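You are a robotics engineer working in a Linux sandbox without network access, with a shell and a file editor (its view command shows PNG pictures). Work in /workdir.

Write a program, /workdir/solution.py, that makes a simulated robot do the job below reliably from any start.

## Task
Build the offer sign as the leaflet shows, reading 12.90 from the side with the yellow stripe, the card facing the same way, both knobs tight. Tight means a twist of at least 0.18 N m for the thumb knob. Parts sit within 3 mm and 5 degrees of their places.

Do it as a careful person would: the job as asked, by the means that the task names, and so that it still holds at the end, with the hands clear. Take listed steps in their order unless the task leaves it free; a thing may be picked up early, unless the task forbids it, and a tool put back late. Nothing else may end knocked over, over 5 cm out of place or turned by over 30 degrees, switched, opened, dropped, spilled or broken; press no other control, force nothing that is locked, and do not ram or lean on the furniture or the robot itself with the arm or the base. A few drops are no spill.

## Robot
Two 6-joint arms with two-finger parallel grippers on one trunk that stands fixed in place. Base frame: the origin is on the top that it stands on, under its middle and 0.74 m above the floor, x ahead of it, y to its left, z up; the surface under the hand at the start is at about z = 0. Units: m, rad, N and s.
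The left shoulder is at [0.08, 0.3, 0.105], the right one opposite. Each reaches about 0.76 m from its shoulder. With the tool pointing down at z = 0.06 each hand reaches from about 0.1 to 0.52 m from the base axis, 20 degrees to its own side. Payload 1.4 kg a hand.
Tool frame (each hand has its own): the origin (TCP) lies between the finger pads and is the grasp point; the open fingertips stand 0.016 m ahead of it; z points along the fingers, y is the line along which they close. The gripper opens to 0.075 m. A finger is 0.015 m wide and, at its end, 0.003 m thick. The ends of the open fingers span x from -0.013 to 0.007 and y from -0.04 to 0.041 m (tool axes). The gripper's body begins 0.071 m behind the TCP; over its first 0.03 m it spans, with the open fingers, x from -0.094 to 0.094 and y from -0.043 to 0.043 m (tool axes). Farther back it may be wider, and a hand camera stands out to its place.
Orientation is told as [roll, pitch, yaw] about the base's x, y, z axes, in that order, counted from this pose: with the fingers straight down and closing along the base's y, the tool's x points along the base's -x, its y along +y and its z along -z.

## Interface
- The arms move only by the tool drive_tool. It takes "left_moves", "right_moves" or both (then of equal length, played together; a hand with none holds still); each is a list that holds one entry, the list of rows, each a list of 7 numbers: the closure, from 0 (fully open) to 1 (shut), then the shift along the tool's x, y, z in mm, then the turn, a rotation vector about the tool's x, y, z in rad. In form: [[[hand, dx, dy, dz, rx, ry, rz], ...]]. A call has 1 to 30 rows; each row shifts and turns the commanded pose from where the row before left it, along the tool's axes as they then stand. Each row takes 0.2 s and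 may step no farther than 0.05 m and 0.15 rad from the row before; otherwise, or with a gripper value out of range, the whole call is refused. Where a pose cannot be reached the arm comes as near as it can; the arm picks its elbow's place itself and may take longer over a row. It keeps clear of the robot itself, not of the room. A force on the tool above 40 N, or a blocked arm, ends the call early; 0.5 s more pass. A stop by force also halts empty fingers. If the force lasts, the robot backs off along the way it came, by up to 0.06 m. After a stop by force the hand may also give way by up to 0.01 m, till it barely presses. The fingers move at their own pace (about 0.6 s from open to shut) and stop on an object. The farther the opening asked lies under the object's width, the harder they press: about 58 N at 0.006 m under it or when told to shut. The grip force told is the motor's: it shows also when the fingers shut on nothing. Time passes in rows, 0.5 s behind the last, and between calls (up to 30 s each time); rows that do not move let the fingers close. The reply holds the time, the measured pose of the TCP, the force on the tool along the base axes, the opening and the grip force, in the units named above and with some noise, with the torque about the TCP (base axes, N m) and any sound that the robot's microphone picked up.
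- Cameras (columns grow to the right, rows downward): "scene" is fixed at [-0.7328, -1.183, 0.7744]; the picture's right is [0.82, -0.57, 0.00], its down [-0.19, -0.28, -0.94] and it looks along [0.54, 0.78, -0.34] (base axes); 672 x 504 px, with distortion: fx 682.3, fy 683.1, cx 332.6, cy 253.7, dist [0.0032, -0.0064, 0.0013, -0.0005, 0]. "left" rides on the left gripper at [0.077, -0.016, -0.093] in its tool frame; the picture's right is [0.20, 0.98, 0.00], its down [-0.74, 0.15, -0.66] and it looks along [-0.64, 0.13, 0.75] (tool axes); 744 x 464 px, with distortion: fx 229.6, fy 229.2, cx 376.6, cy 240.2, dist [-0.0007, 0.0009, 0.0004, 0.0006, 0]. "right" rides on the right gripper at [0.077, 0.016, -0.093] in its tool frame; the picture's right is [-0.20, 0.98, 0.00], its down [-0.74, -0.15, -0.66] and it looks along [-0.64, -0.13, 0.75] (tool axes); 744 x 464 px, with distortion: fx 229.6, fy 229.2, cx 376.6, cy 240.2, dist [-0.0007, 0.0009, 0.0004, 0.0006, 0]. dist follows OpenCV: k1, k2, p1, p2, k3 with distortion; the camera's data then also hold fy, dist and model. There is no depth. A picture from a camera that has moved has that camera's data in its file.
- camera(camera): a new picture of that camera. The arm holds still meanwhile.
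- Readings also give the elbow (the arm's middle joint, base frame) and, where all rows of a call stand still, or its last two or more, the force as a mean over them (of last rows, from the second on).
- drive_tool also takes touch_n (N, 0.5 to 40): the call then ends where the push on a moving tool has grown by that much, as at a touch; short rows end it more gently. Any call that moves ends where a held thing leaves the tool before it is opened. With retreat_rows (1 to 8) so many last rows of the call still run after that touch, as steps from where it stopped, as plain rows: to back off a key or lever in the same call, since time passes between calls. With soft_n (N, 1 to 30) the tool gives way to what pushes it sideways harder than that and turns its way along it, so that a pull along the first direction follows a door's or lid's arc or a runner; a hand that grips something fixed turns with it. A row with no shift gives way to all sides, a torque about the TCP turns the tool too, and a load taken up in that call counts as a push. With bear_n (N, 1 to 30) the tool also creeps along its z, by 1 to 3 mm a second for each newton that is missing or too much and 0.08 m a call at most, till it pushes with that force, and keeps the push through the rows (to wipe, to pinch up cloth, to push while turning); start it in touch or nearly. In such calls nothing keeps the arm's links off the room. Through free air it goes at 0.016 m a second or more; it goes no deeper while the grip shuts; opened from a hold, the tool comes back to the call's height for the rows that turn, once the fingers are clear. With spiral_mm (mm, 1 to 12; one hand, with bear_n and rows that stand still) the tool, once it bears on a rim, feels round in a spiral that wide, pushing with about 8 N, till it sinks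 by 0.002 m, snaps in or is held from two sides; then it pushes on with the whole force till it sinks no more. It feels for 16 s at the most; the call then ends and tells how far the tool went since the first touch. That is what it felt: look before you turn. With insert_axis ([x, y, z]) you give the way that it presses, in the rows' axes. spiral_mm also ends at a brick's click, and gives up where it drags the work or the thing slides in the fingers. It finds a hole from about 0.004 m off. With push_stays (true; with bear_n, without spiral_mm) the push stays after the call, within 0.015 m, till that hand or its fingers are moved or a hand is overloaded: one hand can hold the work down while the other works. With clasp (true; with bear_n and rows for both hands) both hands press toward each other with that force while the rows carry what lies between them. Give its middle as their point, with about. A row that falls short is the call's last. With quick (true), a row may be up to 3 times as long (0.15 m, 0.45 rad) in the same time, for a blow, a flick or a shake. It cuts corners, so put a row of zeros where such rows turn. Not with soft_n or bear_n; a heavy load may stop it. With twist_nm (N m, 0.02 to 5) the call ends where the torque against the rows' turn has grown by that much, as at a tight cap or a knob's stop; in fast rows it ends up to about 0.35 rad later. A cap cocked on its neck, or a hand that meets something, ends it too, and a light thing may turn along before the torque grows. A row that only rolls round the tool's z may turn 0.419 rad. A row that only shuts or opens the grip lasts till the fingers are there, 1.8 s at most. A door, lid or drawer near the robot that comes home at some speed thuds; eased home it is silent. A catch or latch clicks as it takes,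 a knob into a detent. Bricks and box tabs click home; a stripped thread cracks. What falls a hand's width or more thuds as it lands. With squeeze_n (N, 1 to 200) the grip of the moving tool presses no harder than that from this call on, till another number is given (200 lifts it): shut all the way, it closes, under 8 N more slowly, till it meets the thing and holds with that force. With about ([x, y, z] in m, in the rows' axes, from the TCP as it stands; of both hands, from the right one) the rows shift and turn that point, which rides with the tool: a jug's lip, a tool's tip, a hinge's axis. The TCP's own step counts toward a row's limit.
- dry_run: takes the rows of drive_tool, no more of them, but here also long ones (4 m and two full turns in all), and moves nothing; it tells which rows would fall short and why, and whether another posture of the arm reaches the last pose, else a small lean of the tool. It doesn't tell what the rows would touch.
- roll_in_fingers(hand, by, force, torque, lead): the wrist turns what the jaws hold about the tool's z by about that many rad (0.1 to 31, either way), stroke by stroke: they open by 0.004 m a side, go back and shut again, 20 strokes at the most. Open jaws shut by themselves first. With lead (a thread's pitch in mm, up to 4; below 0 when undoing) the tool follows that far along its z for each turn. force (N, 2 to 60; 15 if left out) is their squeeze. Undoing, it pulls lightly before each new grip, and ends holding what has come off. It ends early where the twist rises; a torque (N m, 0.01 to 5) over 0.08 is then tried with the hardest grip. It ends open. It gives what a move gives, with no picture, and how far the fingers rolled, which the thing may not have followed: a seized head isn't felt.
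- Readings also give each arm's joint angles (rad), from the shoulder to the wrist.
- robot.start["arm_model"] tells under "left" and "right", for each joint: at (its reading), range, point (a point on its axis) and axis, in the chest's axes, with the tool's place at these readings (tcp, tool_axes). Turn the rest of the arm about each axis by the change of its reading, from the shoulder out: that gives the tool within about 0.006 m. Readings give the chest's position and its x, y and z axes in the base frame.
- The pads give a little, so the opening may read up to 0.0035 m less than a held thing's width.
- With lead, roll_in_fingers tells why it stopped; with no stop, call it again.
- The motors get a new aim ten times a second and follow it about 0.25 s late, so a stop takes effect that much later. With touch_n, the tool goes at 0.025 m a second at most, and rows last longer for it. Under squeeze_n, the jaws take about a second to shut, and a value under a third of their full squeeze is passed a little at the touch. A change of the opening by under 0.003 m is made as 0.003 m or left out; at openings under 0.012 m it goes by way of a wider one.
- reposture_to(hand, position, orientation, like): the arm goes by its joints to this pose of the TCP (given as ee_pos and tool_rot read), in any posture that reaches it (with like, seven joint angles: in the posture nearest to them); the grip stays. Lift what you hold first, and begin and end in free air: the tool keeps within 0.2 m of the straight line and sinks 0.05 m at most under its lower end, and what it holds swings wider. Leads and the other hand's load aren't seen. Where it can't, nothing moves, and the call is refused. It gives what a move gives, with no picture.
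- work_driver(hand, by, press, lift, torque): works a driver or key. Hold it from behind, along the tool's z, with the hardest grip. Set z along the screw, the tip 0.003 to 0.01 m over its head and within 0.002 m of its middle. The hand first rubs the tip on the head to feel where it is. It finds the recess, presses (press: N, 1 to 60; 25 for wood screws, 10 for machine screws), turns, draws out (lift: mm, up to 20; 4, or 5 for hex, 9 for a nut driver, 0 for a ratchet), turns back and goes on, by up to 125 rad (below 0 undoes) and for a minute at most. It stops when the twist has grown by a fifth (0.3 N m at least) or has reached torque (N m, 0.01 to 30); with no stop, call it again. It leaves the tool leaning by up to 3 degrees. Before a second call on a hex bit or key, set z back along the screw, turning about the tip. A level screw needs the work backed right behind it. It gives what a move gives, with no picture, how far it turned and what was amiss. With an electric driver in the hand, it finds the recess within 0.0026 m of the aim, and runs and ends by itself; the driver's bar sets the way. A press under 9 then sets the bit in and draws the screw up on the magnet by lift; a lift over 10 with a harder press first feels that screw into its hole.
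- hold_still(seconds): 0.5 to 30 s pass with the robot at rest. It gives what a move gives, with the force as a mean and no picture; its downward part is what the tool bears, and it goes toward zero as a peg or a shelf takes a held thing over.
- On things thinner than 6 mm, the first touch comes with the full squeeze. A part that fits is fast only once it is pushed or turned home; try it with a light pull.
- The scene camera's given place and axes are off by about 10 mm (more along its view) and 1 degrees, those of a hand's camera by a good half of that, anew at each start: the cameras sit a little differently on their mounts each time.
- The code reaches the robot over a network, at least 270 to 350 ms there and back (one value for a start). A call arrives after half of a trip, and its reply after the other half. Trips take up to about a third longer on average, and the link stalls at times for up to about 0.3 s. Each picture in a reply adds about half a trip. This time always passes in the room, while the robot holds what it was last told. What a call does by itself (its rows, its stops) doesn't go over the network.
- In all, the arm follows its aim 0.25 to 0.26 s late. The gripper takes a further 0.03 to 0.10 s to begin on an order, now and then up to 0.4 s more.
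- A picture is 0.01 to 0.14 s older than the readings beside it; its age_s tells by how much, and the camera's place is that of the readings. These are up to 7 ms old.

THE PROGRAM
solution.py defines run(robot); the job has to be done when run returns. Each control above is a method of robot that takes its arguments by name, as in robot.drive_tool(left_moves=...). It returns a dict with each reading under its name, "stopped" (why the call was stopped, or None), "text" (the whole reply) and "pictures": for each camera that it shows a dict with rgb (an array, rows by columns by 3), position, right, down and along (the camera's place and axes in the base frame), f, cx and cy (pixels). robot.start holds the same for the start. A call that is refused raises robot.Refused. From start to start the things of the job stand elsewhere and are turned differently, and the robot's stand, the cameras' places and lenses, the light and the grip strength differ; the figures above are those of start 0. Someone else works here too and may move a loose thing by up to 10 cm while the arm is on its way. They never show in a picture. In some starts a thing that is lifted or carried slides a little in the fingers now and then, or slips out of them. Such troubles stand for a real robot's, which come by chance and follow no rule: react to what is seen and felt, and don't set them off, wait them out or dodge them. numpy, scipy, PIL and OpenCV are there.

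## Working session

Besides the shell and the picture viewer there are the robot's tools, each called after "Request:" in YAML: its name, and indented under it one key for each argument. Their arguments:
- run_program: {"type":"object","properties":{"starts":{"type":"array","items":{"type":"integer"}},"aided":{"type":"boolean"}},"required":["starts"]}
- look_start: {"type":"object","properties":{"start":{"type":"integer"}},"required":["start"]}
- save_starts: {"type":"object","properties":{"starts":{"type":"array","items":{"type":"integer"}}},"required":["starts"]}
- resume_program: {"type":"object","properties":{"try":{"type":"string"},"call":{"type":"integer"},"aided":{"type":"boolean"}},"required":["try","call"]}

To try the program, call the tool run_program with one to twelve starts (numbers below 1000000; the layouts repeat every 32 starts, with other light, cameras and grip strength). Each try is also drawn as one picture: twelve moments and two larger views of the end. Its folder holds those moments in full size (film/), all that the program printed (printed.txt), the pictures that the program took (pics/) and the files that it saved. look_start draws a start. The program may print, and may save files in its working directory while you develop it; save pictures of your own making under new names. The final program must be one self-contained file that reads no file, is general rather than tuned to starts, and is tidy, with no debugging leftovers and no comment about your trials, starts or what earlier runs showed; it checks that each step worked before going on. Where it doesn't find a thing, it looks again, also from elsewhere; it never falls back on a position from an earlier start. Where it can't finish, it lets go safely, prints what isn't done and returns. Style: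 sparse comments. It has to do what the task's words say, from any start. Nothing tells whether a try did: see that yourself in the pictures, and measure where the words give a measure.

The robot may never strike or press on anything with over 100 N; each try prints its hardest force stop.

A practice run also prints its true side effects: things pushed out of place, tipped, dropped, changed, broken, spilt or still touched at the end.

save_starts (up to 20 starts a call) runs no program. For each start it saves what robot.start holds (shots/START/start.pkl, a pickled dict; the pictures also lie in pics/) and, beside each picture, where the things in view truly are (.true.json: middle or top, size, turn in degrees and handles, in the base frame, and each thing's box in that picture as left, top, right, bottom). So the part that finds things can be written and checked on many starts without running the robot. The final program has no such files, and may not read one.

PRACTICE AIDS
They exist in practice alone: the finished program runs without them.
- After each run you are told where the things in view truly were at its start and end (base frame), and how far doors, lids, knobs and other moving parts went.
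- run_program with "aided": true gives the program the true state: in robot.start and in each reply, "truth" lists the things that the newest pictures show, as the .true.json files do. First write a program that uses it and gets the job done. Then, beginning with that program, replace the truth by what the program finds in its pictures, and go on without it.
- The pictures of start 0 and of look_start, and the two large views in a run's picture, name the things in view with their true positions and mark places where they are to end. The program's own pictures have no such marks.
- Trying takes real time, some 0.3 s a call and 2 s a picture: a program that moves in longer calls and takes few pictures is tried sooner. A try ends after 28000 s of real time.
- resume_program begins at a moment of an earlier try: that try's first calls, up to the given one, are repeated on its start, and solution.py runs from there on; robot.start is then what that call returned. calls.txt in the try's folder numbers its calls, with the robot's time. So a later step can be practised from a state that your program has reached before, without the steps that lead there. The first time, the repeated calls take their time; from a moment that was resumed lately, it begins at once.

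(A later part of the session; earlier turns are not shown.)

View /workdir/view/a.png

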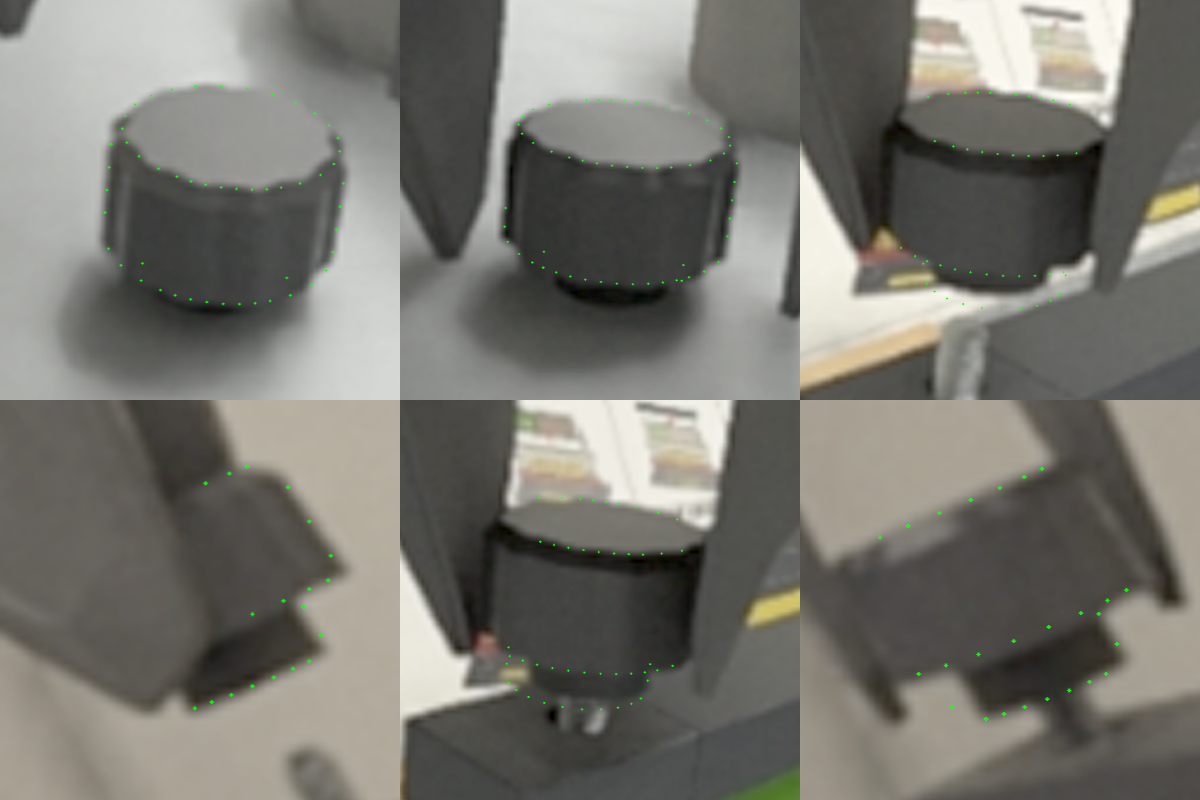

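```bash
cd /workdir && cat > dev/r_knob.py <<'E'
def stroke_for(self,knob):
    boxes, yaws, strokes = self.obstacles([knob]), np.arange(0, -4*np.pi, -0.1), []
    for arm, tilt in itertools.product(self.arms, np.arange(-0.8, 0.81, 0.1)):
        grasp = frame(0.004*EZ, rot(1, tilt) @ DOWN) @ frame(-0.009*EZ)
        q = arm.solve(frame(pos(knob.T), rot(2, yaws)) @ grasp)
        free = within_limits(q, 0.08)
        free[free] = self.clearance(arm, q[free], 0.04, boxes, working=True, alone=True) > TIGHTEST
        for good, run in itertools.groupby(range(len(yaws)), free.__getitem__):
            run=list(run)
            if good: strokes.append((0.1*len(run)-abs(tilt),arm,grasp,yaws[run]))
    return max(strokes,key=lambda s:s[0])[1:]
def twist(job,arm,knob):
    d=job.drive;tau=STIFFNESS*(arm.aim-d.neutral(arm,arm.q)-arm.lean*arm.lag)
    J=(twists(np.eye(3),-pos(knob.T))@arm.jacobian(arm.q)).T*[3,3,3,.05,.05,1]
    w=J.T@np.linalg.solve(J@J.T+np.diag((0.5*STIFFNESS*FRICTION_LAG)**2),tau)*[3,3,3,.05,.05,1]
    return np.round(w,2).tolist()
def run(robot):
    robot,job=resume('/workdir/runs/019_start1/top.pkl',robot,Handler);d=job.drive;job.pictures=[]
    def tell(what):
        t=min([t for t in robot.now if 'knob' in t['name']] or [dict(centre=[0,0,0],yaw=0,tilt=0)],key=lambda t:-t['centre'][2])
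        say(robot.n,what,twist(job,arm,knob),robot.last[arm.name+'_wrist_torque'],robot.last[arm.name+'_force'],'gap',arm.gap,robot.last[arm.name+'_finger_force'],'T',t['centre'],t['yaw'],t['tilt'],'yaw %.1f'%np.degrees(yaw_of(arm.tool()@inv(grasp))))
    try:
        knob=job.knobs[0];job.put(knob,frame(np.r_[pos(knob.T)[:2],.01]))
        install(job,knob,knob_seats(job.base,-.1));dump(job,'on.pkl',12)
        arm,grasp,yaws=stroke_for(job,knob);say(arm.name,yaws[0],yaws[-1],grasp[2,2:3]);job.park(job.other(arm))
        def tool(y,dz=0): return frame(pos(knob.T)+dz*EZ,rot(2,y))@grasp
        d.grip(arm,0.04);job.go(arm,arm.solve(job.way_out(arm,knob,knob.T,tool(yaws[0]),0.04)));job.look(arm);d.line(arm,tool(yaws[0]))
        for k in range(18):
            job.loosen(knob,np.array([.5,.5,.5,0,0,0])*1e-3);note('seen',job.look(arm)[knob],knob)
            d.settle(arm,tool(yaws[0]),grid([0],[0],[.009]),0.0012,tries=2)
            d.grip(arm,0,8)
            if k==0: tell('gripped')
            goals=d.reach(arm,tool(yaws));d.follow(arm,goals,push=np.array([d.lead(arm,q,-3*EZ,TIP) for q in goals]));tell('turned')
            if k%4==3: dump(job,'s%d.pkl'%k,2)
            d.grip(arm,0.04);d.follow(arm,d.reach(arm,tool(yaws[::-1])))
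    except Exception: print(traceback.format_exc()[-400:])
    dump(job,'end.pkl',4)
E
python tools/build.py dev/common.py dev/r_knob.py
```

```text
(no output)
```

Request:
resume_program:
  try: "019_start1"
  call: 556
  aided: true

```text
start 1: the program ran to its end; ended at 1631 s after 140 calls; force stops 0; side effects: none; picture: runs/021_start1/film.png
truly, at the start (base frame, m): tile rail middle [0.493, 0.174, 0.007], turned 86.0 degrees; card rail middle [0.317, 0.245, 0.01], turned -54.0 degrees; top rail middle [0.435, 0.208, 0.006], turned -86.0 degrees; sign post middle [0.425, -0.038, 0.091], turned -87.0 degrees; sign post middle [0.429, -0.098, 0.091], turned -87.0 degrees; offer card middle [0.471, -0.066, 0.043], turned -87.0 degrees; figure one tile middle [0.267, -0.393, 0.025], turned -148.0 degrees; figure two tile middle [0.353, -0.216, 0.025], turned -6.0 degrees; decimal point tile middle [0.239, -0.23, 0.025], turned -120.0 degrees; figure nine tile middle [0.425, -0.326, 0.025], turned -134.0 degrees; figure zero tile middle [0.395, -0.381, 0.025], turned 13.0 degrees; thumb knob middle [0.154, 0.312, 0.01], turned -22.0 degrees; thumb knob middle [0.083, 0.077, 0.01], turned 121.0 degrees; figure three tile middle [0.315, -0.4, 0.025], turned -86.0 degrees; figure six tile middle [0.235, -0.33, 0.025], turned -92.0 degrees; offer sign leaflet middle [0.618, -0.289, 0.133], turned -88.0 degrees
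truly, at the end (base frame, m): tile rail middle [0.25, -0.05, 0.047], turned 90.0 degrees; card rail middle [0.25, -0.05, 0.104], turned -90.0 degrees; top rail middle [0.249, -0.05, 0.168], turned -90.0 degrees; sign post middle [0.25, 0.05, 0.099], turned -92.0 degrees; sign post middle [0.25, -0.15, 0.099], turned -90.0 degrees; offer card middle [0.25, -0.049, 0.136], turned -90.0 degrees; figure one tile middle [0.25, 0.014, 0.073], turned -91.0 degrees; figure two tile middle [0.25, -0.02, 0.073], turned -90.0 degrees; decimal point tile middle [0.25, -0.047, 0.073], turned -90.0 degrees; figure nine tile middle [0.25, -0.074, 0.073], turned -90.0 degrees; figure zero tile middle [0.25, -0.111, 0.073], turned -90.0 degrees; thumb knob middle [0.154, 0.312, 0.01], turned -22.0 degrees; thumb knob middle [0.25, 0.05, 0.184], turned 171.0 degrees; sign base middle [0.25, -0.05, 0.018], turned -90.0 degrees; post holder middle [0.45, -0.066, 0.012], turned -87.0 degrees; figure three tile middle [0.315, -0.4, 0.025], turned -86.0 degrees
```

```bash
cd /workdir && sed 's/, / /g' runs/021_start1/log.txt; cat runs/021_start1/printed.txt
```

```text
PLAN knob left 0.17 w 0.028 final True tilt -30 [0.0 0.0 -2.0]
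 561 near 0.6538 knob bel [-129.4 -168.1 10.0] tilt [0.6 -0.7] yaw 90.8 err [-2.4 -1.1 0.0] -30.2 t0
 563 at 0.7833 knob bel [-129.8 -167.8 10.1] tilt [1.9 -1.2] yaw 91.4 err [-2.8 -0.8 0.1] -29.6 t0
 567 gap 0.0269
 569 lifted 0.5532 knob bel [-127.6 -166.9 37.6] tilt [8.1 -2.9] yaw 91.5 err [-2.6 0.1 0.6] -29.5 t0
 570 watch 2.7944
 573 both [0.7692 0.6087] knob bel [-101.1 -0.6 200.7] tilt [2.9 4.3] yaw 150.4 err [-1.1 -0.6 0.7] -29.6 t1
 578 both [0.7143 0.5957] knob bel [-100.2 0.3 201.1] tilt [-0.0 1.5] yaw 150.2 err [-1.2 -0.7 0.1] -28.8 t1
 579 down 0.000 0.0006 knob bel [-102.5 -1.6 189.6] tilt [-4.8 -1.4] yaw 150.0 err [-1.5 -0.6 -0.4] -29.0 t1
 581 both [0.6667 0.6383] knob bel [-102.5 -1.7 190.4] tilt [-6.6 -1.7] yaw 150.1 err [-1.5 -0.7 0.4] -28.9 t1
 584 released 0.5862 knob bel [-99.2 1.3 189.4] tilt [17.7 3.4] yaw 150.0 err [0.8 1.3 -0.6] -29.0 t0
 585 watched 0.7647 knob bel [-99.6 1.0 189.7] tilt [17.4 1.9] yaw 150.0 err [0.4 1.0 -0.3] -29.0 t0
left -6.1000000000000005 -8.4 [-0.82533561]
 591 seen 0.5753 knob bel [-100.4 0.8 189.2] tilt [13.0 6.9] yaw 150.0 err [-0.4 0.8 -0.8] -29.0 t0
592 gripped [-0.61 0.13 1.01 0.01 -0.01 0.06] [-0.03 -0.01 0.01] [-0.2 0.2 -0.3] gap 0.0269 9.4 T [0.25 0.05 0.19] 179.0 0 yaw 10.7
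593 turned [-0.01 0.74 -1.34 -0.01 0.01 -0.14] [0.02 -0.08 0.05] [-4.0 0.6 -0.1] gap 0.0269 9.7 T [0.251 0.051 0.19] 47.0 0 yaw -120.9
 596 seen 0.5694 knob bel [-100.8 0.6 189.1] tilt [10.1 10.0] yaw 150.0 err [-0.8 0.6 -0.9] 13.0 t0
598 turned [0.13 0.9 -1.47 -0.01 0.02 -0.19] [0.06 -0.03 0.1] [-3.9 1.0 0.0] gap 0.0273 6.7 T [0.25 0.051 0.189] -83.0 0 yaw -120.8
 601 seen 0.6027 knob bel [-100.2 -0.0 189.2] tilt [7.7 12.8] yaw 150.0 err [-0.2 -0.0 0.2] -37.0 t0
605 turned [-0.01 0.79 -1.42 -0.01 0.02 -0.16] [-0.01 0.01 0.08] [-3.0 0.9 0.7] gap 0.0273 10.3 T [0.249 0.049 0.189] 146.0 0 yaw -120.9
 608 seen 0.6438 knob bel [-100.1 -0.1 189.0] tilt [6.4 15.3] yaw 150.0 err [-0.1 -0.1 -0.0] 4.0 t0
611 turned [-0.02 0.78 -1.58 -0.01 0.02 -0.19] [0.05 0.0 0.07] [-3.6 1.7 1.3] gap 0.0269 6.7 T [0.249 0.049 0.189] 14.0 1 yaw -120.7
 614 seen 0.6027 knob bel [-99.9 -0.6 188.9] tilt [4.9 16.8] yaw 150.0 err [0.1 -0.6 -0.1] 45.0 t0
616 turned [-0.12 0.97 -1.23 -0.01 0.02 -0.26] [0.08 0.0 0.11] [-2.3 1.9 0.2] gap 0.0276 6.8 T [0.249 0.049 0.188] -116.0 1 yaw -120.5
 619 seen 0.6986 knob bel [-99.8 -1.2 188.7] tilt [3.4 18.2] yaw 150.0 err [0.2 -1.2 0.7] -4.0 t0
622 turned [-0.36 0.73 -1.56 0.0 0.01 -0.21] [0.05 0.0 0.08] [-3.9 1.1 0.9] gap 0.0273 7.0 T [0.248 0.049 0.188] 113.0 1 yaw -120.5
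 625 seen 0.7042 knob bel [-99.6 -1.5 188.4] tilt [2.3 19.4] yaw 150.0 err [0.4 -1.5 0.4] 37.0 t0
628 turned [-0.41 0.39 -1.82 -0.0 0.01 -0.21] [0.01 -0.05 0.05] [-3.6 0.8 0.6] gap 0.0269 9.7 T [0.249 0.048 0.188] -18.0 1 yaw -120.4
 631 seen 0.6986 knob bel [-99.4 -1.6 188.2] tilt [1.4 20.4] yaw 150.0 err [0.6 -1.6 1.2] -12.0 t0
633 turned [-0.35 0.49 -1.63 -0.01 0.02 -0.26] [0.03 -0.03 0.13] [-3.4 1.6 0.5] gap 0.0276 6.5 T [0.248 0.048 0.187] -149.0 1 yaw -120.3
 636 seen 0.6712 knob bel [-99.7 -1.7 187.9] tilt [0.8 21.0] yaw 150.0 err [0.3 -1.7 0.9] 29.0 t0
639 turned [-0.26 1.0 -0.74 -0.02 0.03 -0.27] [0.05 -0.06 0.09] [-2.5 2.2 -0.8] gap 0.0269 11.0 T [0.249 0.048 0.187] 80.0 1 yaw -120.5
 642 seen 0.6429 knob bel [-99.7 -1.5 187.4] tilt [0.8 21.1] yaw 149.9 err [0.3 -1.5 0.4] -20.1 t0
646 turned [-0.5 0.56 -1.29 -0.0 0.02 -0.17] [0.09 -0.02 0.09] [-2.4 1.7 0.0] gap 0.0269 11.9 T [0.249 0.048 0.186] -51.0 1 yaw -120.6
 649 seen 0.6389 knob bel [-99.4 -1.7 187.1] tilt [0.5 21.6] yaw 150.0 err [0.6 -1.7 1.1] 21.0 t0
653 turned [-0.57 0.46 -1.75 0.0 0.01 -0.2] [0.07 0.02 0.09] [-2.6 1.7 1.1] gap 0.0273 11.2 T [0.248 0.049 0.186] 178.0 1 yaw -120.4
 656 seen 0.6575 knob bel [-99.7 -1.9 186.8] tilt [0.1 21.9] yaw 149.9 err [0.3 -1.9 0.8] -29.1 t0
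658 turned [-0.39 0.66 -1.51 -0.01 0.03 -0.25] [0.06 0.0 0.09] [-3.2 1.8 0.3] gap 0.0266 12.1 T [0.247 0.048 0.186] 47.0 1 yaw -120.5
 661 seen 0.6164 knob bel [-99.4 -1.8 186.4] tilt [-0.3 22.1] yaw 149.9 err [0.6 -1.8 0.4] 12.9 t0
665 turned [-0.46 0.47 -1.45 -0.0 0.01 -0.16] [0.04 -0.01 0.06] [-2.9 1.9 0.9] gap 0.0276 6.0 T [0.248 0.047 0.185] -83.0 1 yaw -120.6
 668 seen 0.6575 knob bel [-99.4 -2.1 186.1] tilt [-0.3 22.4] yaw 149.9 err [0.6 -2.1 1.1] -37.1 t0
671 turned [-0.51 0.54 -1.01 -0.01 0.02 -0.19] [0.04 -0.05 0.12] [-3.7 1.4 0.5] gap 0.0276 6.7 T [0.248 0.048 0.185] 147.0 1 yaw -120.6
 674 seen 0.625 knob bel [-99.4 -2.3 185.8] tilt [-0.7 22.6] yaw 149.9 err [0.6 -2.3 0.8] 2.9 t0
677 turned [-0.48 0.27 -1.77 -0.0 0.01 -0.2] [0.05 -0.04 0.08] [-3.5 1.4 0.4] gap 0.0266 10.9 T [0.247 0.048 0.185] 16.0 1 yaw -120.4
 680 seen 0.6338 knob bel [-99.1 -2.3 185.6] tilt [-1.0 22.9] yaw 149.9 err [0.9 -2.3 0.6] 42.9 t0
682 turned [-0.5 0.69 -1.35 -0.01 0.02 -0.24] [0.04 -0.06 0.09] [-3.3 2.8 1.4] gap 0.0273 6.6 T [0.248 0.048 0.184] -113.0 1 yaw -120.4
 685 seen 0.6986 knob bel [-99.3 -2.7 185.2] tilt [-1.3 23.1] yaw 149.9 err [0.7 -2.7 1.2] -7.1 t0
689 turned [-0.54 1.56 -0.09 0.0 0.02 -0.34] [0.03 -0.05 0.19] [-2.9 0.8 -0.8] gap 0.0276 7.2 T [0.25 0.05 0.184] 176.0 0 yaw -120.1
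 692 seen 0.6849 knob bel [-99.4 -2.8 185.0] tilt [-1.6 23.3] yaw 149.9 err [0.6 -2.8 1.0] -27.1 t0
694 turned [-0.37 1.98 0.36 0.0 0.01 -0.29] [0.01 -0.02 0.19] [-4.2 0.7 -0.7] gap 0.0273 5.5 T [0.25 0.05 0.184] 170.0 0 yaw -120.4
```

```bash
cd /workdir && tail -3 runs/021_start1/calls.txt; python - <<'E'
s=open('dev/r_knob.py').read()
s=s[:s.index('def run(')]+'''def run(robot):
    robot,job=resume('/workdir/runs/021_start1/end.pkl',robot,Handler);d=job.drive;job.pictures=[]
    def tell(what):
        t=min([t for t in robot.now if 'knob' in t['name']] or [dict(centre=[0,0,0],yaw=0,tilt=0)],key=lambda t:-t['centre'][2])
        say(robot.n,what,twist(job,arm,knob),robot.last[arm.name+'_wrist_torque'],robot.last[arm.name+'_force'],'gap',arm.gap,robot.last[arm.name+'_finger_force'],'T',t['centre'],t['yaw'],[t['yaw'] for t in robot.now if t['name']=='sign post'],'yaw %.1f'%np.degrees(yaw_of(arm.tool()@inv(grasp))))
    try:
        knob=job.knobs[0]
        arm,grasp,yaws=stroke_for(job,knob)
        def tool(y,dz=0): return frame(pos(knob.T)+dz*EZ,rot(2,y))@grasp
        d.follow(arm,d.reach(arm,tool(yaws[:8])));tell('free')
        for squeeze,n in ((20,7),(200,10)):
            d.grip(arm,0,squeeze);tell('gripped')
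            y0=yaw_of(arm.tool()@inv(grasp));T0=arm.tool();about=lambda a:frame(pos(knob.T),rot(2,a))@frame(-pos(knob.T))@T0
            for k in range(1,n+1):
                goals=d.reach(arm,[about(-0.03*k)]);d.follow(arm,goals,push=1e-9);arm.goal=goals[-1];tell('step %.1f'%np.degrees(y0-.03*k))
                if robot.last[arm.name+'_wrist_torque'][2]>1.1: break
            arm.goal=arm.q.copy();d.grip(arm,0.04);tell('open')
    except Exception: print(traceback.format_exc()[-400:])
'''
open('dev/r_knob2.py','w').write(s)
E
python tools/build.py dev/common.py dev/r_knob2.py; cd dev; python -c "
from off import *
print(restore('/workdir/runs/021_start1/end.pkl').call)"
```

```text
694 1623.2 s drive_tool
695 1625.0 s drive_tool
696 1631.1 s drive_tool
696
```

Request:
resume_program:
  try: "021_start1"
  call: 696
  aided: true

```text
start 1: the program ran to its end; ended at 1670 s after 22 calls; force stops 0; side effects: none; picture: runs/022_start1/film.png
truly, at the start (base frame, m): tile rail middle [0.493, 0.174, 0.007], turned 86.0 degrees; card rail middle [0.317, 0.245, 0.01], turned -54.0 degrees; top rail middle [0.435, 0.208, 0.006], turned -86.0 degrees; sign post middle [0.425, -0.038, 0.091], turned -87.0 degrees; sign post middle [0.429, -0.098, 0.091], turned -87.0 degrees; offer card middle [0.471, -0.066, 0.043], turned -87.0 degrees; figure one tile middle [0.267, -0.393, 0.025], turned -148.0 degrees; figure two tile middle [0.353, -0.216, 0.025], turned -6.0 degrees; decimal point tile middle [0.239, -0.23, 0.025], turned -120.0 degrees; figure nine tile middle [0.425, -0.326, 0.025], turned -134.0 degrees; figure zero tile middle [0.395, -0.381, 0.025], turned 13.0 degrees; thumb knob middle [0.154, 0.312, 0.01], turned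 -22.0 degrees; thumb knob middle [0.083, 0.077, 0.01], turned 121.0 degrees; figure three tile middle [0.315, -0.4, 0.025], turned -86.0 degrees; figure six tile middle [0.235, -0.33, 0.025], turned -92.0 degrees; offer sign leaflet middle [0.618, -0.289, 0.133], turned -88.0 degrees
truly, at the end (base frame, m): tile rail middle [0.25, -0.05, 0.047], turned 90.0 degrees; card rail middle [0.25, -0.05, 0.104], turned -90.0 degrees; top rail middle [0.25, -0.05, 0.168], turned -90.0 degrees; sign post middle [0.25, 0.05, 0.099], turned -91.0 degrees; sign post middle [0.25, -0.15, 0.099], turned -90.0 degrees; offer card middle [0.25, -0.05, 0.136], turned -90.0 degrees; figure one tile middle [0.25, 0.014, 0.073], turned -91.0 degrees; figure two tile middle [0.25, -0.02, 0.073], turned -90.0 degrees; decimal point tile middle [0.25, -0.047, 0.073], turned -90.0 degrees; figure nine tile middle [0.25, -0.074, 0.073], turned -91.0 degrees; figure zero tile middle [0.249, -0.111, 0.073], turned -90.0 degrees; thumb knob middle [0.154, 0.312, 0.01], turned -22.0 degrees; thumb knob middle [0.25, 0.05, 0.184], turned 152.0 degrees; sign base middle [0.25, -0.05, 0.018], turned -90.0 degrees; post holder middle [0.45, -0.066, 0.012], turned -87.0 degrees; figure three tile middle [0.315, -0.4, 0.025], turned -86.0 degrees
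```

```bash
cd /workdir; sed 's/, / /g' runs/022_start1/log.txt; cat runs/022_start1/printed.txt
```

```text
697 free [0.09 -0.01 -0.01 -0.0 0.0 -0.03] [0.0 0.02 0.09] [0.1 -4.4 2.9] gap 0.0403 0.1 T [0.25 0.05 0.184] 171.0 [-92.0 -90.0] yaw -29.2
698 gripped [-0.31 -0.31 0.02 -0.0 0.01 -0.01] [-0.09 0.05 0.01] [0.6 -0.9 0.9] gap 0.0269 16.3 T [0.25 0.05 0.184] 171.0 [-92.0 -90.0] yaw -28.9
699 step -30.7 [-0.15 0.29 0.1 0.0 0.01 -0.08] [0.06 0.02 0.1] [-0.1 -3.0 2.4] gap 0.0269 16.3 T [0.249 0.05 0.184] 170.0 [-93.0 -90.0] yaw -30.2
700 step -32.4 [0.2 0.25 -0.12 -0.0 0.01 -0.27] [-0.03 0.08 0.26] [1.2 -2.8 1.8] gap 0.0269 16.0 T [0.25 0.05 0.184] 170.0 [-93.0 -90.0] yaw -30.9
701 step -34.1 [0.41 0.2 -0.17 -0.0 0.01 -0.36] [-0.07 0.05 0.28] [-0.1 -3.0 3.1] gap 0.0269 16.1 T [0.25 0.05 0.184] 168.0 [-93.0 -90.0] yaw -32.2
702 step -35.8 [0.24 0.21 0.1 0.0 -0.0 -0.32] [-0.06 0.11 0.35] [-0.7 -0.6 2.6] gap 0.0269 16.1 T [0.251 0.05 0.184] 167.0 [-93.0 -90.0] yaw -33.9
703 step -37.5 [0.5 0.42 -0.21 -0.01 0.03 -0.41] [-0.11 0.04 0.38] [0.5 -2.7 2.9] gap 0.0269 16.5 T [0.25 0.05 0.184] 165.0 [-93.0 -90.0] yaw -35.6
704 step -39.2 [0.18 0.36 -0.05 0.0 0.01 -0.33] [-0.01 -0.03 0.36] [0.9 -4.7 2.9] gap 0.0269 16.9 T [0.251 0.05 0.184] 164.0 [-93.0 -90.0] yaw -37.4
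705 step -41.0 [0.31 0.38 -0.14 -0.0 0.02 -0.41] [-0.1 0.08 0.43] [-0.2 -3.4 3.0] gap 0.0269 16.3 T [0.25 0.05 0.184] 162.0 [-93.0 -90.0] yaw -38.8
706 open [0.06 -0.12 -0.13 -0.01 0.01 0.1] [-0.01 0.07 -0.09] [2.0 -1.3 2.1] gap 0.0399 0.0 T [0.25 0.05 0.184] 164.0 [-92.0 -90.0] yaw -39.5
707 gripped [-0.02 0.02 0.04 0.0 0.0 0.0] [-0.02 0.01 -0.05] [-0.1 -1.0 0.5] gap 0.0266 54.3 T [0.25 0.05 0.184] 164.0 [-92.0 -90.0] yaw -39.5
708 step -41.2 [0.11 0.02 -0.22 -0.0 0.01 -0.16] [0.1 0.03 0.16] [1.2 -3.6 2.7] gap 0.0266 53.9 T [0.249 0.05 0.184] 163.0 [-93.0 -90.0] yaw -40.4
709 step -42.9 [0.23 0.25 -0.24 -0.0 0.02 -0.31] [0.08 0.12 0.33] [1.7 -2.7 1.4] gap 0.0266 54.1 T [0.249 0.051 0.184] 162.0 [-93.0 -90.0] yaw -41.2
710 step -44.6 [0.4 0.36 -0.17 -0.01 0.02 -0.45] [0.04 0.09 0.42] [0.6 -3.5 1.9] gap 0.0266 53.7 T [0.25 0.051 0.184] 161.0 [-93.0 -90.0] yaw -42.2
711 step -46.4 [0.38 0.41 -0.17 -0.01 0.03 -0.46] [0.05 0.15 0.43] [1.0 -3.5 4.1] gap 0.0266 53.8 T [0.25 0.05 0.184] 160.0 [-93.0 -90.0] yaw -44.0
712 step -48.1 [0.36 0.38 -0.15 -0.0 0.01 -0.45] [0.09 0.08 0.46] [0.7 -2.9 1.8] gap 0.0266 53.9 T [0.25 0.05 0.184] 158.0 [-93.0 -90.0] yaw -45.6
713 step -49.8 [0.44 0.47 -0.18 -0.01 0.03 -0.53] [-0.05 0.13 0.47] [-0.1 -3.6 2.7] gap 0.0266 54.0 T [0.25 0.05 0.184] 157.0 [-93.0 -90.0] yaw -47.0
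714 step -51.5 [0.42 0.53 -0.14 -0.01 0.03 -0.54] [0.09 0.14 0.49] [0.9 -2.8 3.7] gap 0.0266 54.5 T [0.25 0.05 0.184] 155.0 [-93.0 -90.0] yaw -48.6
715 step -53.2 [0.35 0.64 -0.05 -0.02 0.03 -0.59] [0.0 0.19 0.5] [1.1 -3.0 4.3] gap 0.0266 53.7 T [0.25 0.05 0.184] 153.0 [-93.0 -90.0] yaw -50.2
716 step -54.9 [0.35 0.73 0.04 -0.02 0.03 -0.63] [-0.05 0.14 0.51] [0.4 -0.9 1.5] gap 0.0266 54.0 T [0.25 0.05 0.184] 152.0 [-93.0 -90.0] yaw -51.6
717 step -56.7 [0.41 0.57 0.0 -0.01 0.02 -0.63] [-0.24 0.09 0.54] [-3.8 3.7 -3.0] gap 0.0266 54.0 T [0.251 0.05 0.184] 150.0 [-94.0 -90.0] yaw -53.2
718 open [-0.15 -0.09 0.04 -0.0 0.0 0.1] [0.0 0.01 -0.07] [0.2 0.5 -1.3] gap 0.0395 0.0 T [0.25 0.05 0.184] 152.0 [-91.0 -90.0] yaw -53.8
```

```bash
cd /workdir && cat dev/lay.py dev/plans.py; cat tools/plan_view.py | head -40
```

```text
# offline layouts from the truth
from off import *
import re,json,os
SH={'base':BASE,'holder':HOLDER,'card':CARD,'post':POST,'knob':KNOB,'tile rail':TILE_RAIL,'card rail':CARD_RAIL,'top rail':TOP_RAIL}
MARK=dict(one='1',two='2',nine='9',zero='0',three='3',six='6',point='.')
class Fake:
    Refused=Exception
    start=pickle.load(open('/workdir/shots/1/start.pkl','rb'))
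def layouts():
    return json.load(open('/workdir/data/layouts.json'))
def job_for(truth,cls):
    j=cls(Fake());j.surveyed=True;j.tile={};used=set()
    for a in j.arms: a.q=a.goal=a.aim=mirrored(a,PARK)
    for t in truth:
        n=tname(t['name']);c=[x for x in j.things if x.name==n and x not in used]
        if not c: continue
        x=c[0];used.add(x);T=tpose(t)
        if n=='leaflet': T=T@frame((0,-0.0295,0),LEAFLET_LEAN)
        if n=='tile': m=MARK[t['name'].split()[1]];x.shape=TILES[m];j.tile[m]=x
        j.put(x,T)
    return j
from lay import *
def desc(p):
    if p is None: return 'NONE'
    t=p.seat.poses()[-1]@p.grasp;z=t[:3,2];tilt=np.degrees(np.arccos(-z[2]))*np.sign(t[2,0]+1e-9)
    tip=apply(p.grasp,TIP)*1000
    return '%s%.1f w%d t%d (%d,%d)'%(p.arm.name[0],p.cost,p.width*1000,tilt,tip[0],tip[2])+(' d%d'%(1000*p.seat.path[-1][2]) if p.seat.path[-1][2] else '')
for s,th in layouts().items():
    if len(sys.argv)>1 and s not in sys.argv[1:]: continue
    j=job_for(th,Grasper);out=[];t0=time.time();b=j.base
    steps=[(j.posts[0],post_seats(b,-.1)),(j.posts[1],post_seats(b,.1)),(j.rails[0],rail_seats(b,TILE_RAIL,[0,.01,.02,.035,.06]))]
    steps+=[(j.tile[m],tile_seats(j.rails[0],m)) for m in '12.90']
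    steps+=[(j.rails[1],rail_seats(b,CARD_RAIL,[0,.015])),(j.card,card_seats(j.rails[1])),(j.rails[2],rail_seats(b,TOP_RAIL,[0]))]
    steps+=[(k,knob_seats(b,x)) for k,x in zip(j.knobs,(-.1,.1))]
    for thing,S in steps:
        o=[]
        for _ in range(4):
            p=j.plan(thing,S);o.append(desc(p))
            if p is None or p.seat.final: break
            thing.T=p.seat.poses()[-1]
        out.append(' > '.join(o));thing.T=S[0].bearer.T@S[0].local
        if thing.shape is TILES['.']: thing.T=thing.T@frame((.014,0,0))
        if thing.shape is TILES['9']: j.tile['.'].T=j.tile['.'].T@frame((-.014,0,0))
    print(s,'%.0fs'%(time.time()-t0),' | '.join(n+':'+o for n,o in zip('P P TR 1 2 . 9 0 CR C TOP K K'.split(),out)),flush=True)
import sys;sys.path.insert(0,'/workdir/tools')
from truth import *
from mont import mont
import cv2
col={'tile rail':(0,0,220),'card rail':(255,255,255),'top rail':(40,40,40),'sign post':(200,200,0),'offer card':(0,200,0),'thumb knob':(0,0,0),'sign base':(60,60,60),'post holder':(40,110,170),'offer sign leaflet':(200,200,200)}
def draw(th,S=330):
    im=np.full((int(0.95*S),int(1.8*S),3),140,np.uint8)
    P=lambda x,y:(int((1.0-y)*S),int((0.82-x)*S))
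    for y in (0.3,-0.3):
        cv2.circle(im,P(0.06,y),int(0.04*S),(255,0,0),2)
        for r in (0.3,0.5): cv2.circle(im,P(0.06,y),int(r*S),(200,130,130),1)
    cv2.circle(im,P(0,0),int(0.045*S),(255,0,0),2)
    for t in sorted(th,key=lambda t:-t['size'][0]*t['size'][1]):
        a=np.radians(t['yaw']);u=np.array([np.cos(a),np.sin(a)]);v=np.array([-u[1],u[0]]);c=np.array(t['centre'][:2]);sx,sy=t['size'][:2]
        pts=np.array([P(*(c+i*u*sx/2+j*v*sy/2)) for i,j in((1,1),(1,-1),(-1,-1),(-1,1))])
        cc=col.get(t['name'],(0,230,255) if 'tile' in t['name'] else (255,0,255))
        cv2.fillPoly(im,[pts],cc)
        if t['name'].endswith('tile'):
            cv2.putText(im,{'one':'1','two':'2','nine':'9','zero':'0','three':'3','six':'6','point':'.'}[t['name'].split()[1]],(P(*c)[0]+5,P(*c)[1]),0,0.4,(0,0,160),1)
    return im
if __name__=='__main__':
    a,b=int(sys.argv[1]),int(sys.argv[2])
    mont([draw(things(s)) for s in range(a,b)],sys.argv[3],3,1.0,[str(s) for s in range(a,b)])
```

```bash
cd /workdir/dev && python - <<'E'
s=open('plans.py').read()
s=s.replace("for m in '12.90']","for m in '.2910']").replace("'P P TR 1 2 . 9 0 CR C TOP K K'","'P P TR . 2 9 1 0 CR C TOP K K'")
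s=s.replace("        if thing.shape is TILES['.']: thing.T=thing.T@frame((.014,0,0))\n        if thing.shape is TILES['9']: j.tile['.'].T=j.tile['.'].T@frame((-.014,0,0))\n","")
open('plans.py','w').write(s)
E
python -c "
import json;L=json.load(open('/workdir/data/layouts.json'));print(list(L), {k:len(v) for k,v in L.items()})"
(OMP_NUM_THREADS=1 OPENBLAS_NUM_THREADS=1 timeout 570 python plans.py 0 1 2 3 4 5 > /tmp/p0.txt &  OMP_NUM_THREADS=1 OPENBLAS_NUM_THREADS=1 timeout 570 python plans.py 6 7 8 9 30 > /tmp/p1.txt; wait); cat /tmp/p0.txt /tmp/p1.txt
```

```text
['0', '1', '2', '3', '4', '5', '6', '7', '8', '9', '30'] {'0': 26, '1': 22, '2': 25, '3': 24, '4': 26, '5': 25, '6': 21, '7': 26, '8': 24, '9': 23, '30': 17}
0 12s P:l0.2 w12 t-37 (0,-2) | P:l0.2 w12 t-30 (0,14) | TR:l1.8 w24 t29 (-99,0) d10 | .:l1.3 w14 t0 (-4,6) | 2:r2.0 w35 t0 (0,-12) > l0.9 w14 t14 (-13,13) | 9:l1.2 w14 t7 (13,6) | 1:l1.1 w14 t-37 (-10,13) | 0:l1.8 w37 t0 (0,-2) > l0.9 w14 t7 (13,6) | CR:l0.8 w24 t-37 (-99,-2) | C:l0.4 w4 t-29 (-68,4) | TOP:l5.9 w24 t-14 (-110,0) > l1.3 w24 t-29 (-110,-1) | K:l0.3 w28 t-22 (0,-3) | K:l0.2 w28 t-29 (0,-1)
1 14s P:l0.5 w12 t-37 (4,-2) | P:r0.3 w12 t-37 (0,-2) | TR:l2.3 w24 t-37 (-76,0) d35 | .:r0.1 w17 t-14 (0,-2) | 2:r1.5 w35 t0 (0,-2) > l0.7 w14 t-7 (-4,6) | 9:r0.5 w14 t-7 (4,13) | 1:r0.9 w14 t-37 (-10,6) | 0:r1.6 w14 t-30 (-4,-2) > r0.8 w14 t0 (13,6) | CR:l0.7 w24 t-30 (-22,-3) d15 | C:r0.3 w4 t-37 (0,4) | TOP:l0.9 w24 t-45 (0,1) | K:l0.2 w28 t37 (0,-1) | K:l0.5 w28 t-37 (0,-1)
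2 10s P:l0.2 w12 t-37 (0,-2) | P:l0.2 w12 t-30 (0,14) | TR:l2.6 w24 t-37 (-88,0) d35 | .:l0.3 w17 t0 (0,-12) | 2:l1.7 w35 t0 (0,-2) > l0.8 w14 t14 (-13,13) | 9:l1.5 w14 t0 (4,-2) > l0.7 w14 t-7 (4,6) | 1:l0.8 w14 t-37 (-10,6) | 0:l1.9 w14 t-30 (-4,-2) > l0.9 w14 t7 (13,6) | CR:l1.0 w24 t-37 (-99,-2) | C:l0.3 w4 t-29 (-68,4) | TOP:NONE | K:l0.1 w28 t-22 (0,-3) | K:l0.3 w28 t-29 (0,-1)
3 13s P:r0.4 w12 t-37 (0,-2) | P:r0.3 w12 t-37 (0,-2) | TR:l2.0 w24 t-37 (77,0) d35 | .:r1.1 w17 t22 (0,6) | 2:r1.7 w14 t-30 (4,7) > l0.7 w14 t-7 (-4,6) | 9:r0.4 w14 t-7 (4,13) | 1:r0.9 w14 t-37 (-10,6) | 0:r1.5 w37 t0 (0,-2) > r0.8 w14 t0 (13,6) | CR:l0.9 w24 t-29 (22,-2) d15 | C:r0.2 w4 t-37 (0,4) | TOP:l0.9 w24 t-45 (0,1) | K:l0.2 w28 t-22 (0,-4) | K:r0.3 w28 t-22 (0,-3)
4 7s P:l0.2 w12 t-37 (0,-2) | P:l0.2 w12 t-14 (0,14) | TR:l2.1 w24 t-37 (-76,0) d35 | .:l0.1 w17 t-14 (0,-2) | 2:l3.4 w14 t7 (4,-2) > l1.7 w14 t-14 (-4,13) | 9:l0.6 w14 t-7 (4,13) | 1:l0.8 w14 t-37 (-10,6) | 0:l0.9 w14 t0 (13,6) | CR:l1.4 w24 t-37 (10,-2) d15 | C:l0.1 w4 t-37 (0,4) | TOP:NONE | K:l0.4 w28 t-22 (0,-3) | K:l0.2 w28 t-29 (0,-1)
5 10s P:l0.3 w12 t-37 (0,-2) | P:l0.4 w12 t-37 (0,-2) | TR:l1.8 w24 t-37 (-76,0) d35 | .:r1.0 w17 t14 (0,-12) | 2:r1.0 w14 t-22 (4,-2) > l0.5 w14 t-7 (-4,13) | 9:r1.3 w14 t-14 (13,13) | 1:r1.3 w14 t-37 (-10,6) | 0:r1.6 w37 t-29 (0,-2) > l0.7 w14 t-37 (13,6) | CR:l0.6 w24 t-29 (10,-2) d15 | C:l0.2 w4 t-37 (0,4) | TOP:l1.1 w24 t-29 (-22,-1) | K:l0.3 w28 t-30 (0,-2) | K:l0.3 w28 t-22 (0,-4)
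6 16s P:l0.4 w12 t-37 (0,-2) | P:l0.4 w12 t-37 (0,-2) | TR:l1.7 w24 t30 (98,0) d10 | .:l1.3 w14 t0 (-4,12) | 2:l2.0 w14 t-14 (-4,13) | 9:r1.4 w36 t22 (0,-2) > l0.6 w14 t-7 (4,6) | 1:l1.0 w14 t-37 (-10,6) | 0:l1.6 w37 t-45 (0,-2) > l0.7 w14 t7 (13,6) | CR:r1.8 w24 t-45 (110,-2) | C:r0.6 w4 t-29 (51,4) | TOP:l6.6 w24 t-45 (0,1) > l1.6 w24 t30 (110,0) | K:NONE | K:l0.3 w28 t-22 (0,-3)
7 10s P:l0.2 w12 t-37 (0,-2) | P:l0.2 w12 t-14 (0,14) | TR:l2.1 w24 t-37 (77,0) d35 | .:l0.4 w14 t-22 (-4,7) > l0.1 w17 t-14 (0,-2) | 2:l3.5 w14 t-22 (-4,-2) > l1.7 w14 t-14 (-4,13) | 9:l1.5 w14 t7 (13,6) | 1:l1.0 w14 t-37 (-10,6) | 0:l1.6 w37 t0 (0,-2) > l0.8 w14 t0 (13,6) | CR:l1.3 w24 t-30 (0,-3) d15 | C:l0.1 w4 t-37 (0,4) | TOP:NONE | K:l0.4 w28 t-22 (0,-3) | K:l0.3 w28 t-30 (0,-2)
8 15s P:r0.3 w12 t-37 (0,-2) | P:r0.2 w12 t-37 (0,-2) | TR:l2.0 w24 t-37 (77,0) d35 | .:r0.2 w17 t-14 (0,-2) | 2:r1.2 w14 t-7 (-4,-2) > l0.6 w14 t-7 (-4,13) | 9:r0.8 w36 t0 (0,-2) > r0.4 w14 t-7 (4,13) | 1:r1.8 w14 t7 (0,-2) > r0.9 w14 t-37 (-10,6) | 0:r1.6 w14 t-22 (-4,-2) > r0.8 w14 t0 (13,6) | CR:l0.6 w24 t-30 (-22,-3) d15 | C:r0.1 w4 t-37 (0,4) | TOP:l0.8 w24 t-22 (32,0) | K:l0.1 w28 t-22 (0,-4) | K:l0.4 w28 t-29 (0,-4)
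9 14s P:l0.4 w12 t-37 (4,-2) | P:r0.3 w12 t-37 (0,-2) | TR:l1.7 w24 t37 (-99,0) d10 | .:r0.4 w17 t22 (0,6) | 2:l1.0 w35 t0 (0,-2) > l0.5 w14 t-7 (-4,13) | 9:r1.1 w36 t0 (0,-2) > r0.6 w14 t-7 (4,13) | 1:r1.8 w31 t-14 (0,-2) > l0.8 w14 t0 (-10,6) | 0:l1.2 w14 t-37 (13,6) | CR:l0.6 w24 t-29 (22,-2) d15 | C:r0.3 w4 t-37 (0,4) | TOP:l0.8 w24 t-22 (0,-1) | K:l0.6 w28 t-37 (0,-1) | K:l0.7 w28 t-30 (0,-3)
30 12s P:r0.3 w12 t-37 (0,-2) | P:r0.5 w12 t-37 (0,-2) | TR:r2.5 w24 t22 (-44,0) d20 | .:r0.5 w17 t-37 (0,-2) | 2:l1.5 w14 t-45 (-4,-2) > r0.6 w14 t-7 (-4,6) | 9:r5.6 w36 t-59 (0,13) > r1.0 w14 t14 (13,13) | 1:r1.6 w14 t0 (0,-2) > r0.8 w14 t0 (-10,6) | 0:r1.0 w14 t-37 (13,6) | CR:r1.0 w24 t-37 (-88,-2) | C:r0.6 w4 t-30 (0,-10) | TOP:l1.2 w24 t-45 (32,1) | K:r0.2 w28 t-22 (0,-3) | K:r0.2 w28 t-22 (0,-3)
```

```bash
cd /workdir/dev && cat > v7.py <<'E'
import sys;sys.path.insert(0,'/workdir/tools')
from plan_view import *
import json
L=json.load(open('/workdir/data/layouts.json'))
ks=sys.argv[1:]
mont([draw(L[k],300) for k in ks],'/workdir/view/a.png',3,1.0,ks)
for k in ks:
    print(k,[(t['name'],t['centre'][:2],t['yaw']) for t in L[k] if t['name'] in('top rail','thumb knob','sign base')])
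E
python v7.py 0 2 4 6 7 9 1 3 30
```

```text
Traceback (most recent call last):
  File "/workdir/dev/v7.py", line 6, in <module>
    mont([draw(L[k],300) for k in ks],'/workdir/view/a.png',3,1.0,ks)
          ~~~~^^^^^^^^^^
  File "/workdir/tools/plan_view.py", line 13, in draw
    for t in sorted(th,key=lambda t:-t['size'][0]*t['size'][1]):
             ~~~~~~^^^^^^^^^^^^^^^^^^^^^^^^^^^^^^^^^^^^^^^^^^^^
  File "/workdir/tools/plan_view.py", line 13, in <lambda>
    for t in sorted(th,key=lambda t:-t['size'][0]*t['size'][1]):
                                     ~^^^^^^^^
KeyError: 'size'
```

View /workdir/view/a.png

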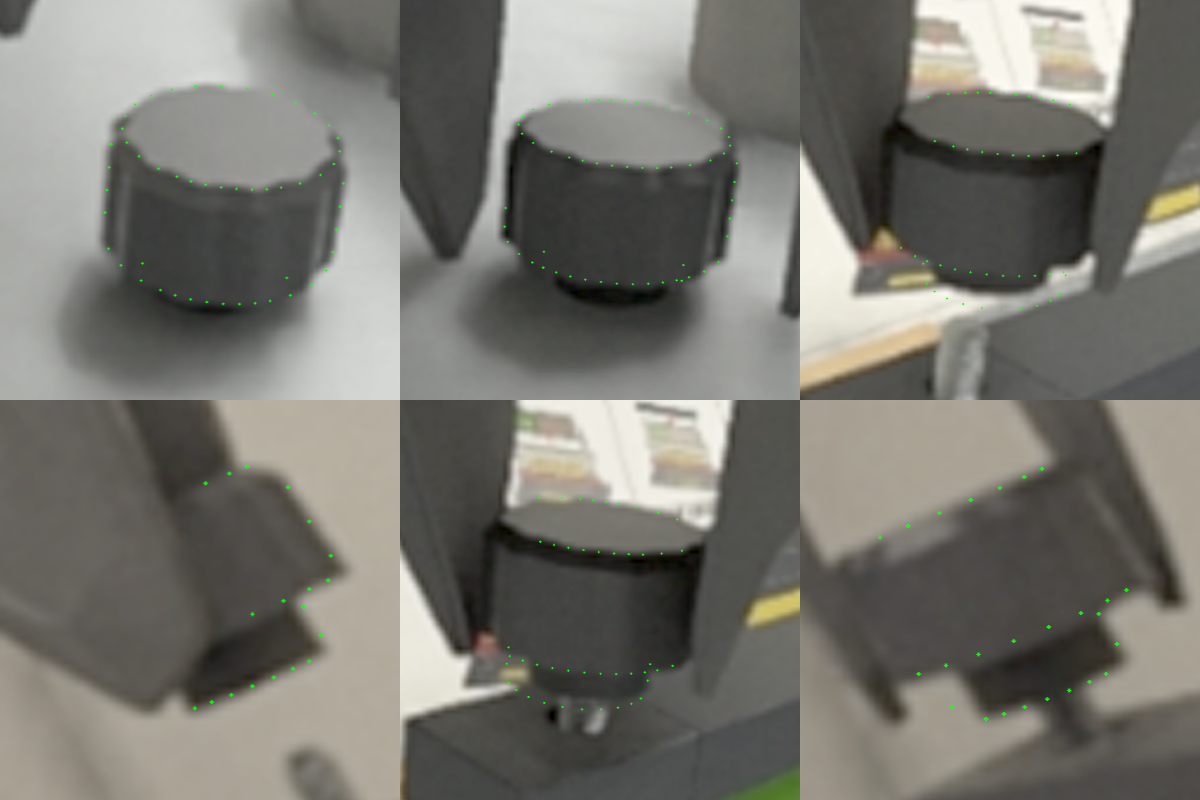

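```bash
cd /workdir/dev && cat > v7.py <<'E'
import sys;sys.path.insert(0,'/workdir/tools')
from plan_view import *
import json
L=json.load(open('/workdir/data/layouts.json'))
SZ={t['name']:t['size'] for th in L.values() for t in th if 'size' in t}
ks=sys.argv[1:]
for k in ks:
    for t in L[k]: t.setdefault('size',SZ.get(t['name'],[.03,.03,.03]))
mont([draw(L[k],300) for k in ks],'/workdir/view/a.png',3,1.0,ks)
for k in ks:
    print(k,[(t['name'],t['centre'][:2],t['yaw']) for t in L[k] if t['name'] in('top rail','thumb knob','sign base')])
E
python v7.py 0 2 4 6 7 9 1 3 30
```

```text
0 [('top rail', [0.5, 0.671], 72.0), ('thumb knob', [0.46, 0.388], 172.0), ('sign base', [0.25, 0.35], -90.0), ('thumb knob', [0.136, 0.438], 76.0)]
2 [('top rail', [0.569, 0.515], 91.0), ('thumb knob', [0.12, 0.425], 102.0), ('thumb knob', [0.199, 0.657], 163.0), ('sign base', [0.25, 0.35], -90.0)]
4 [('top rail', [0.591, 0.759], -45.0), ('thumb knob', [0.343, 0.661], 90.0), ('sign base', [0.25, 0.45], -90.0), ('thumb knob', [0.114, 0.447], 158.0)]
6 [('top rail', [0.647, 0.254], -135.0), ('thumb knob', [0.677, -0.011], 120.0), ('thumb knob', [0.45, 0.24], 6.0), ('sign base', [0.283, 0.141], -135.0)]
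7 [('top rail', [0.506, 0.64], 124.0), ('thumb knob', [0.328, 0.654], 166.0), ('thumb knob', [0.279, 0.646], -11.0), ('sign base', [0.25, 0.45], -90.0)]
9 [('top rail', [0.452, 0.249], -91.0), ('thumb knob', [0.63, 0.123], -60.0), ('thumb knob', [0.577, 0.256], -55.0), ('sign base', [0.25, 0.0], -90.0)]
1 [('top rail', [0.435, 0.208], -86.0), ('thumb knob', [0.154, 0.312], -22.0), ('thumb knob', [0.083, 0.077], 121.0), ('sign base', [0.25, -0.05], -90.0)]
3 [('top rail', [0.447, 0.23], -89.0), ('thumb knob', [0.346, 0.162], -123.0), ('thumb knob', [0.135, 0.084], -125.0), ('sign base', [0.25, -0.05], -90.0)]
30 [('top rail', [0.287, 0.223], 139.0), ('thumb knob', [0.243, -0.01], 125.0), ('thumb knob', [0.083, -0.149], -48.0), ('sign base', [0.354, -0.212], -45.0)]
```

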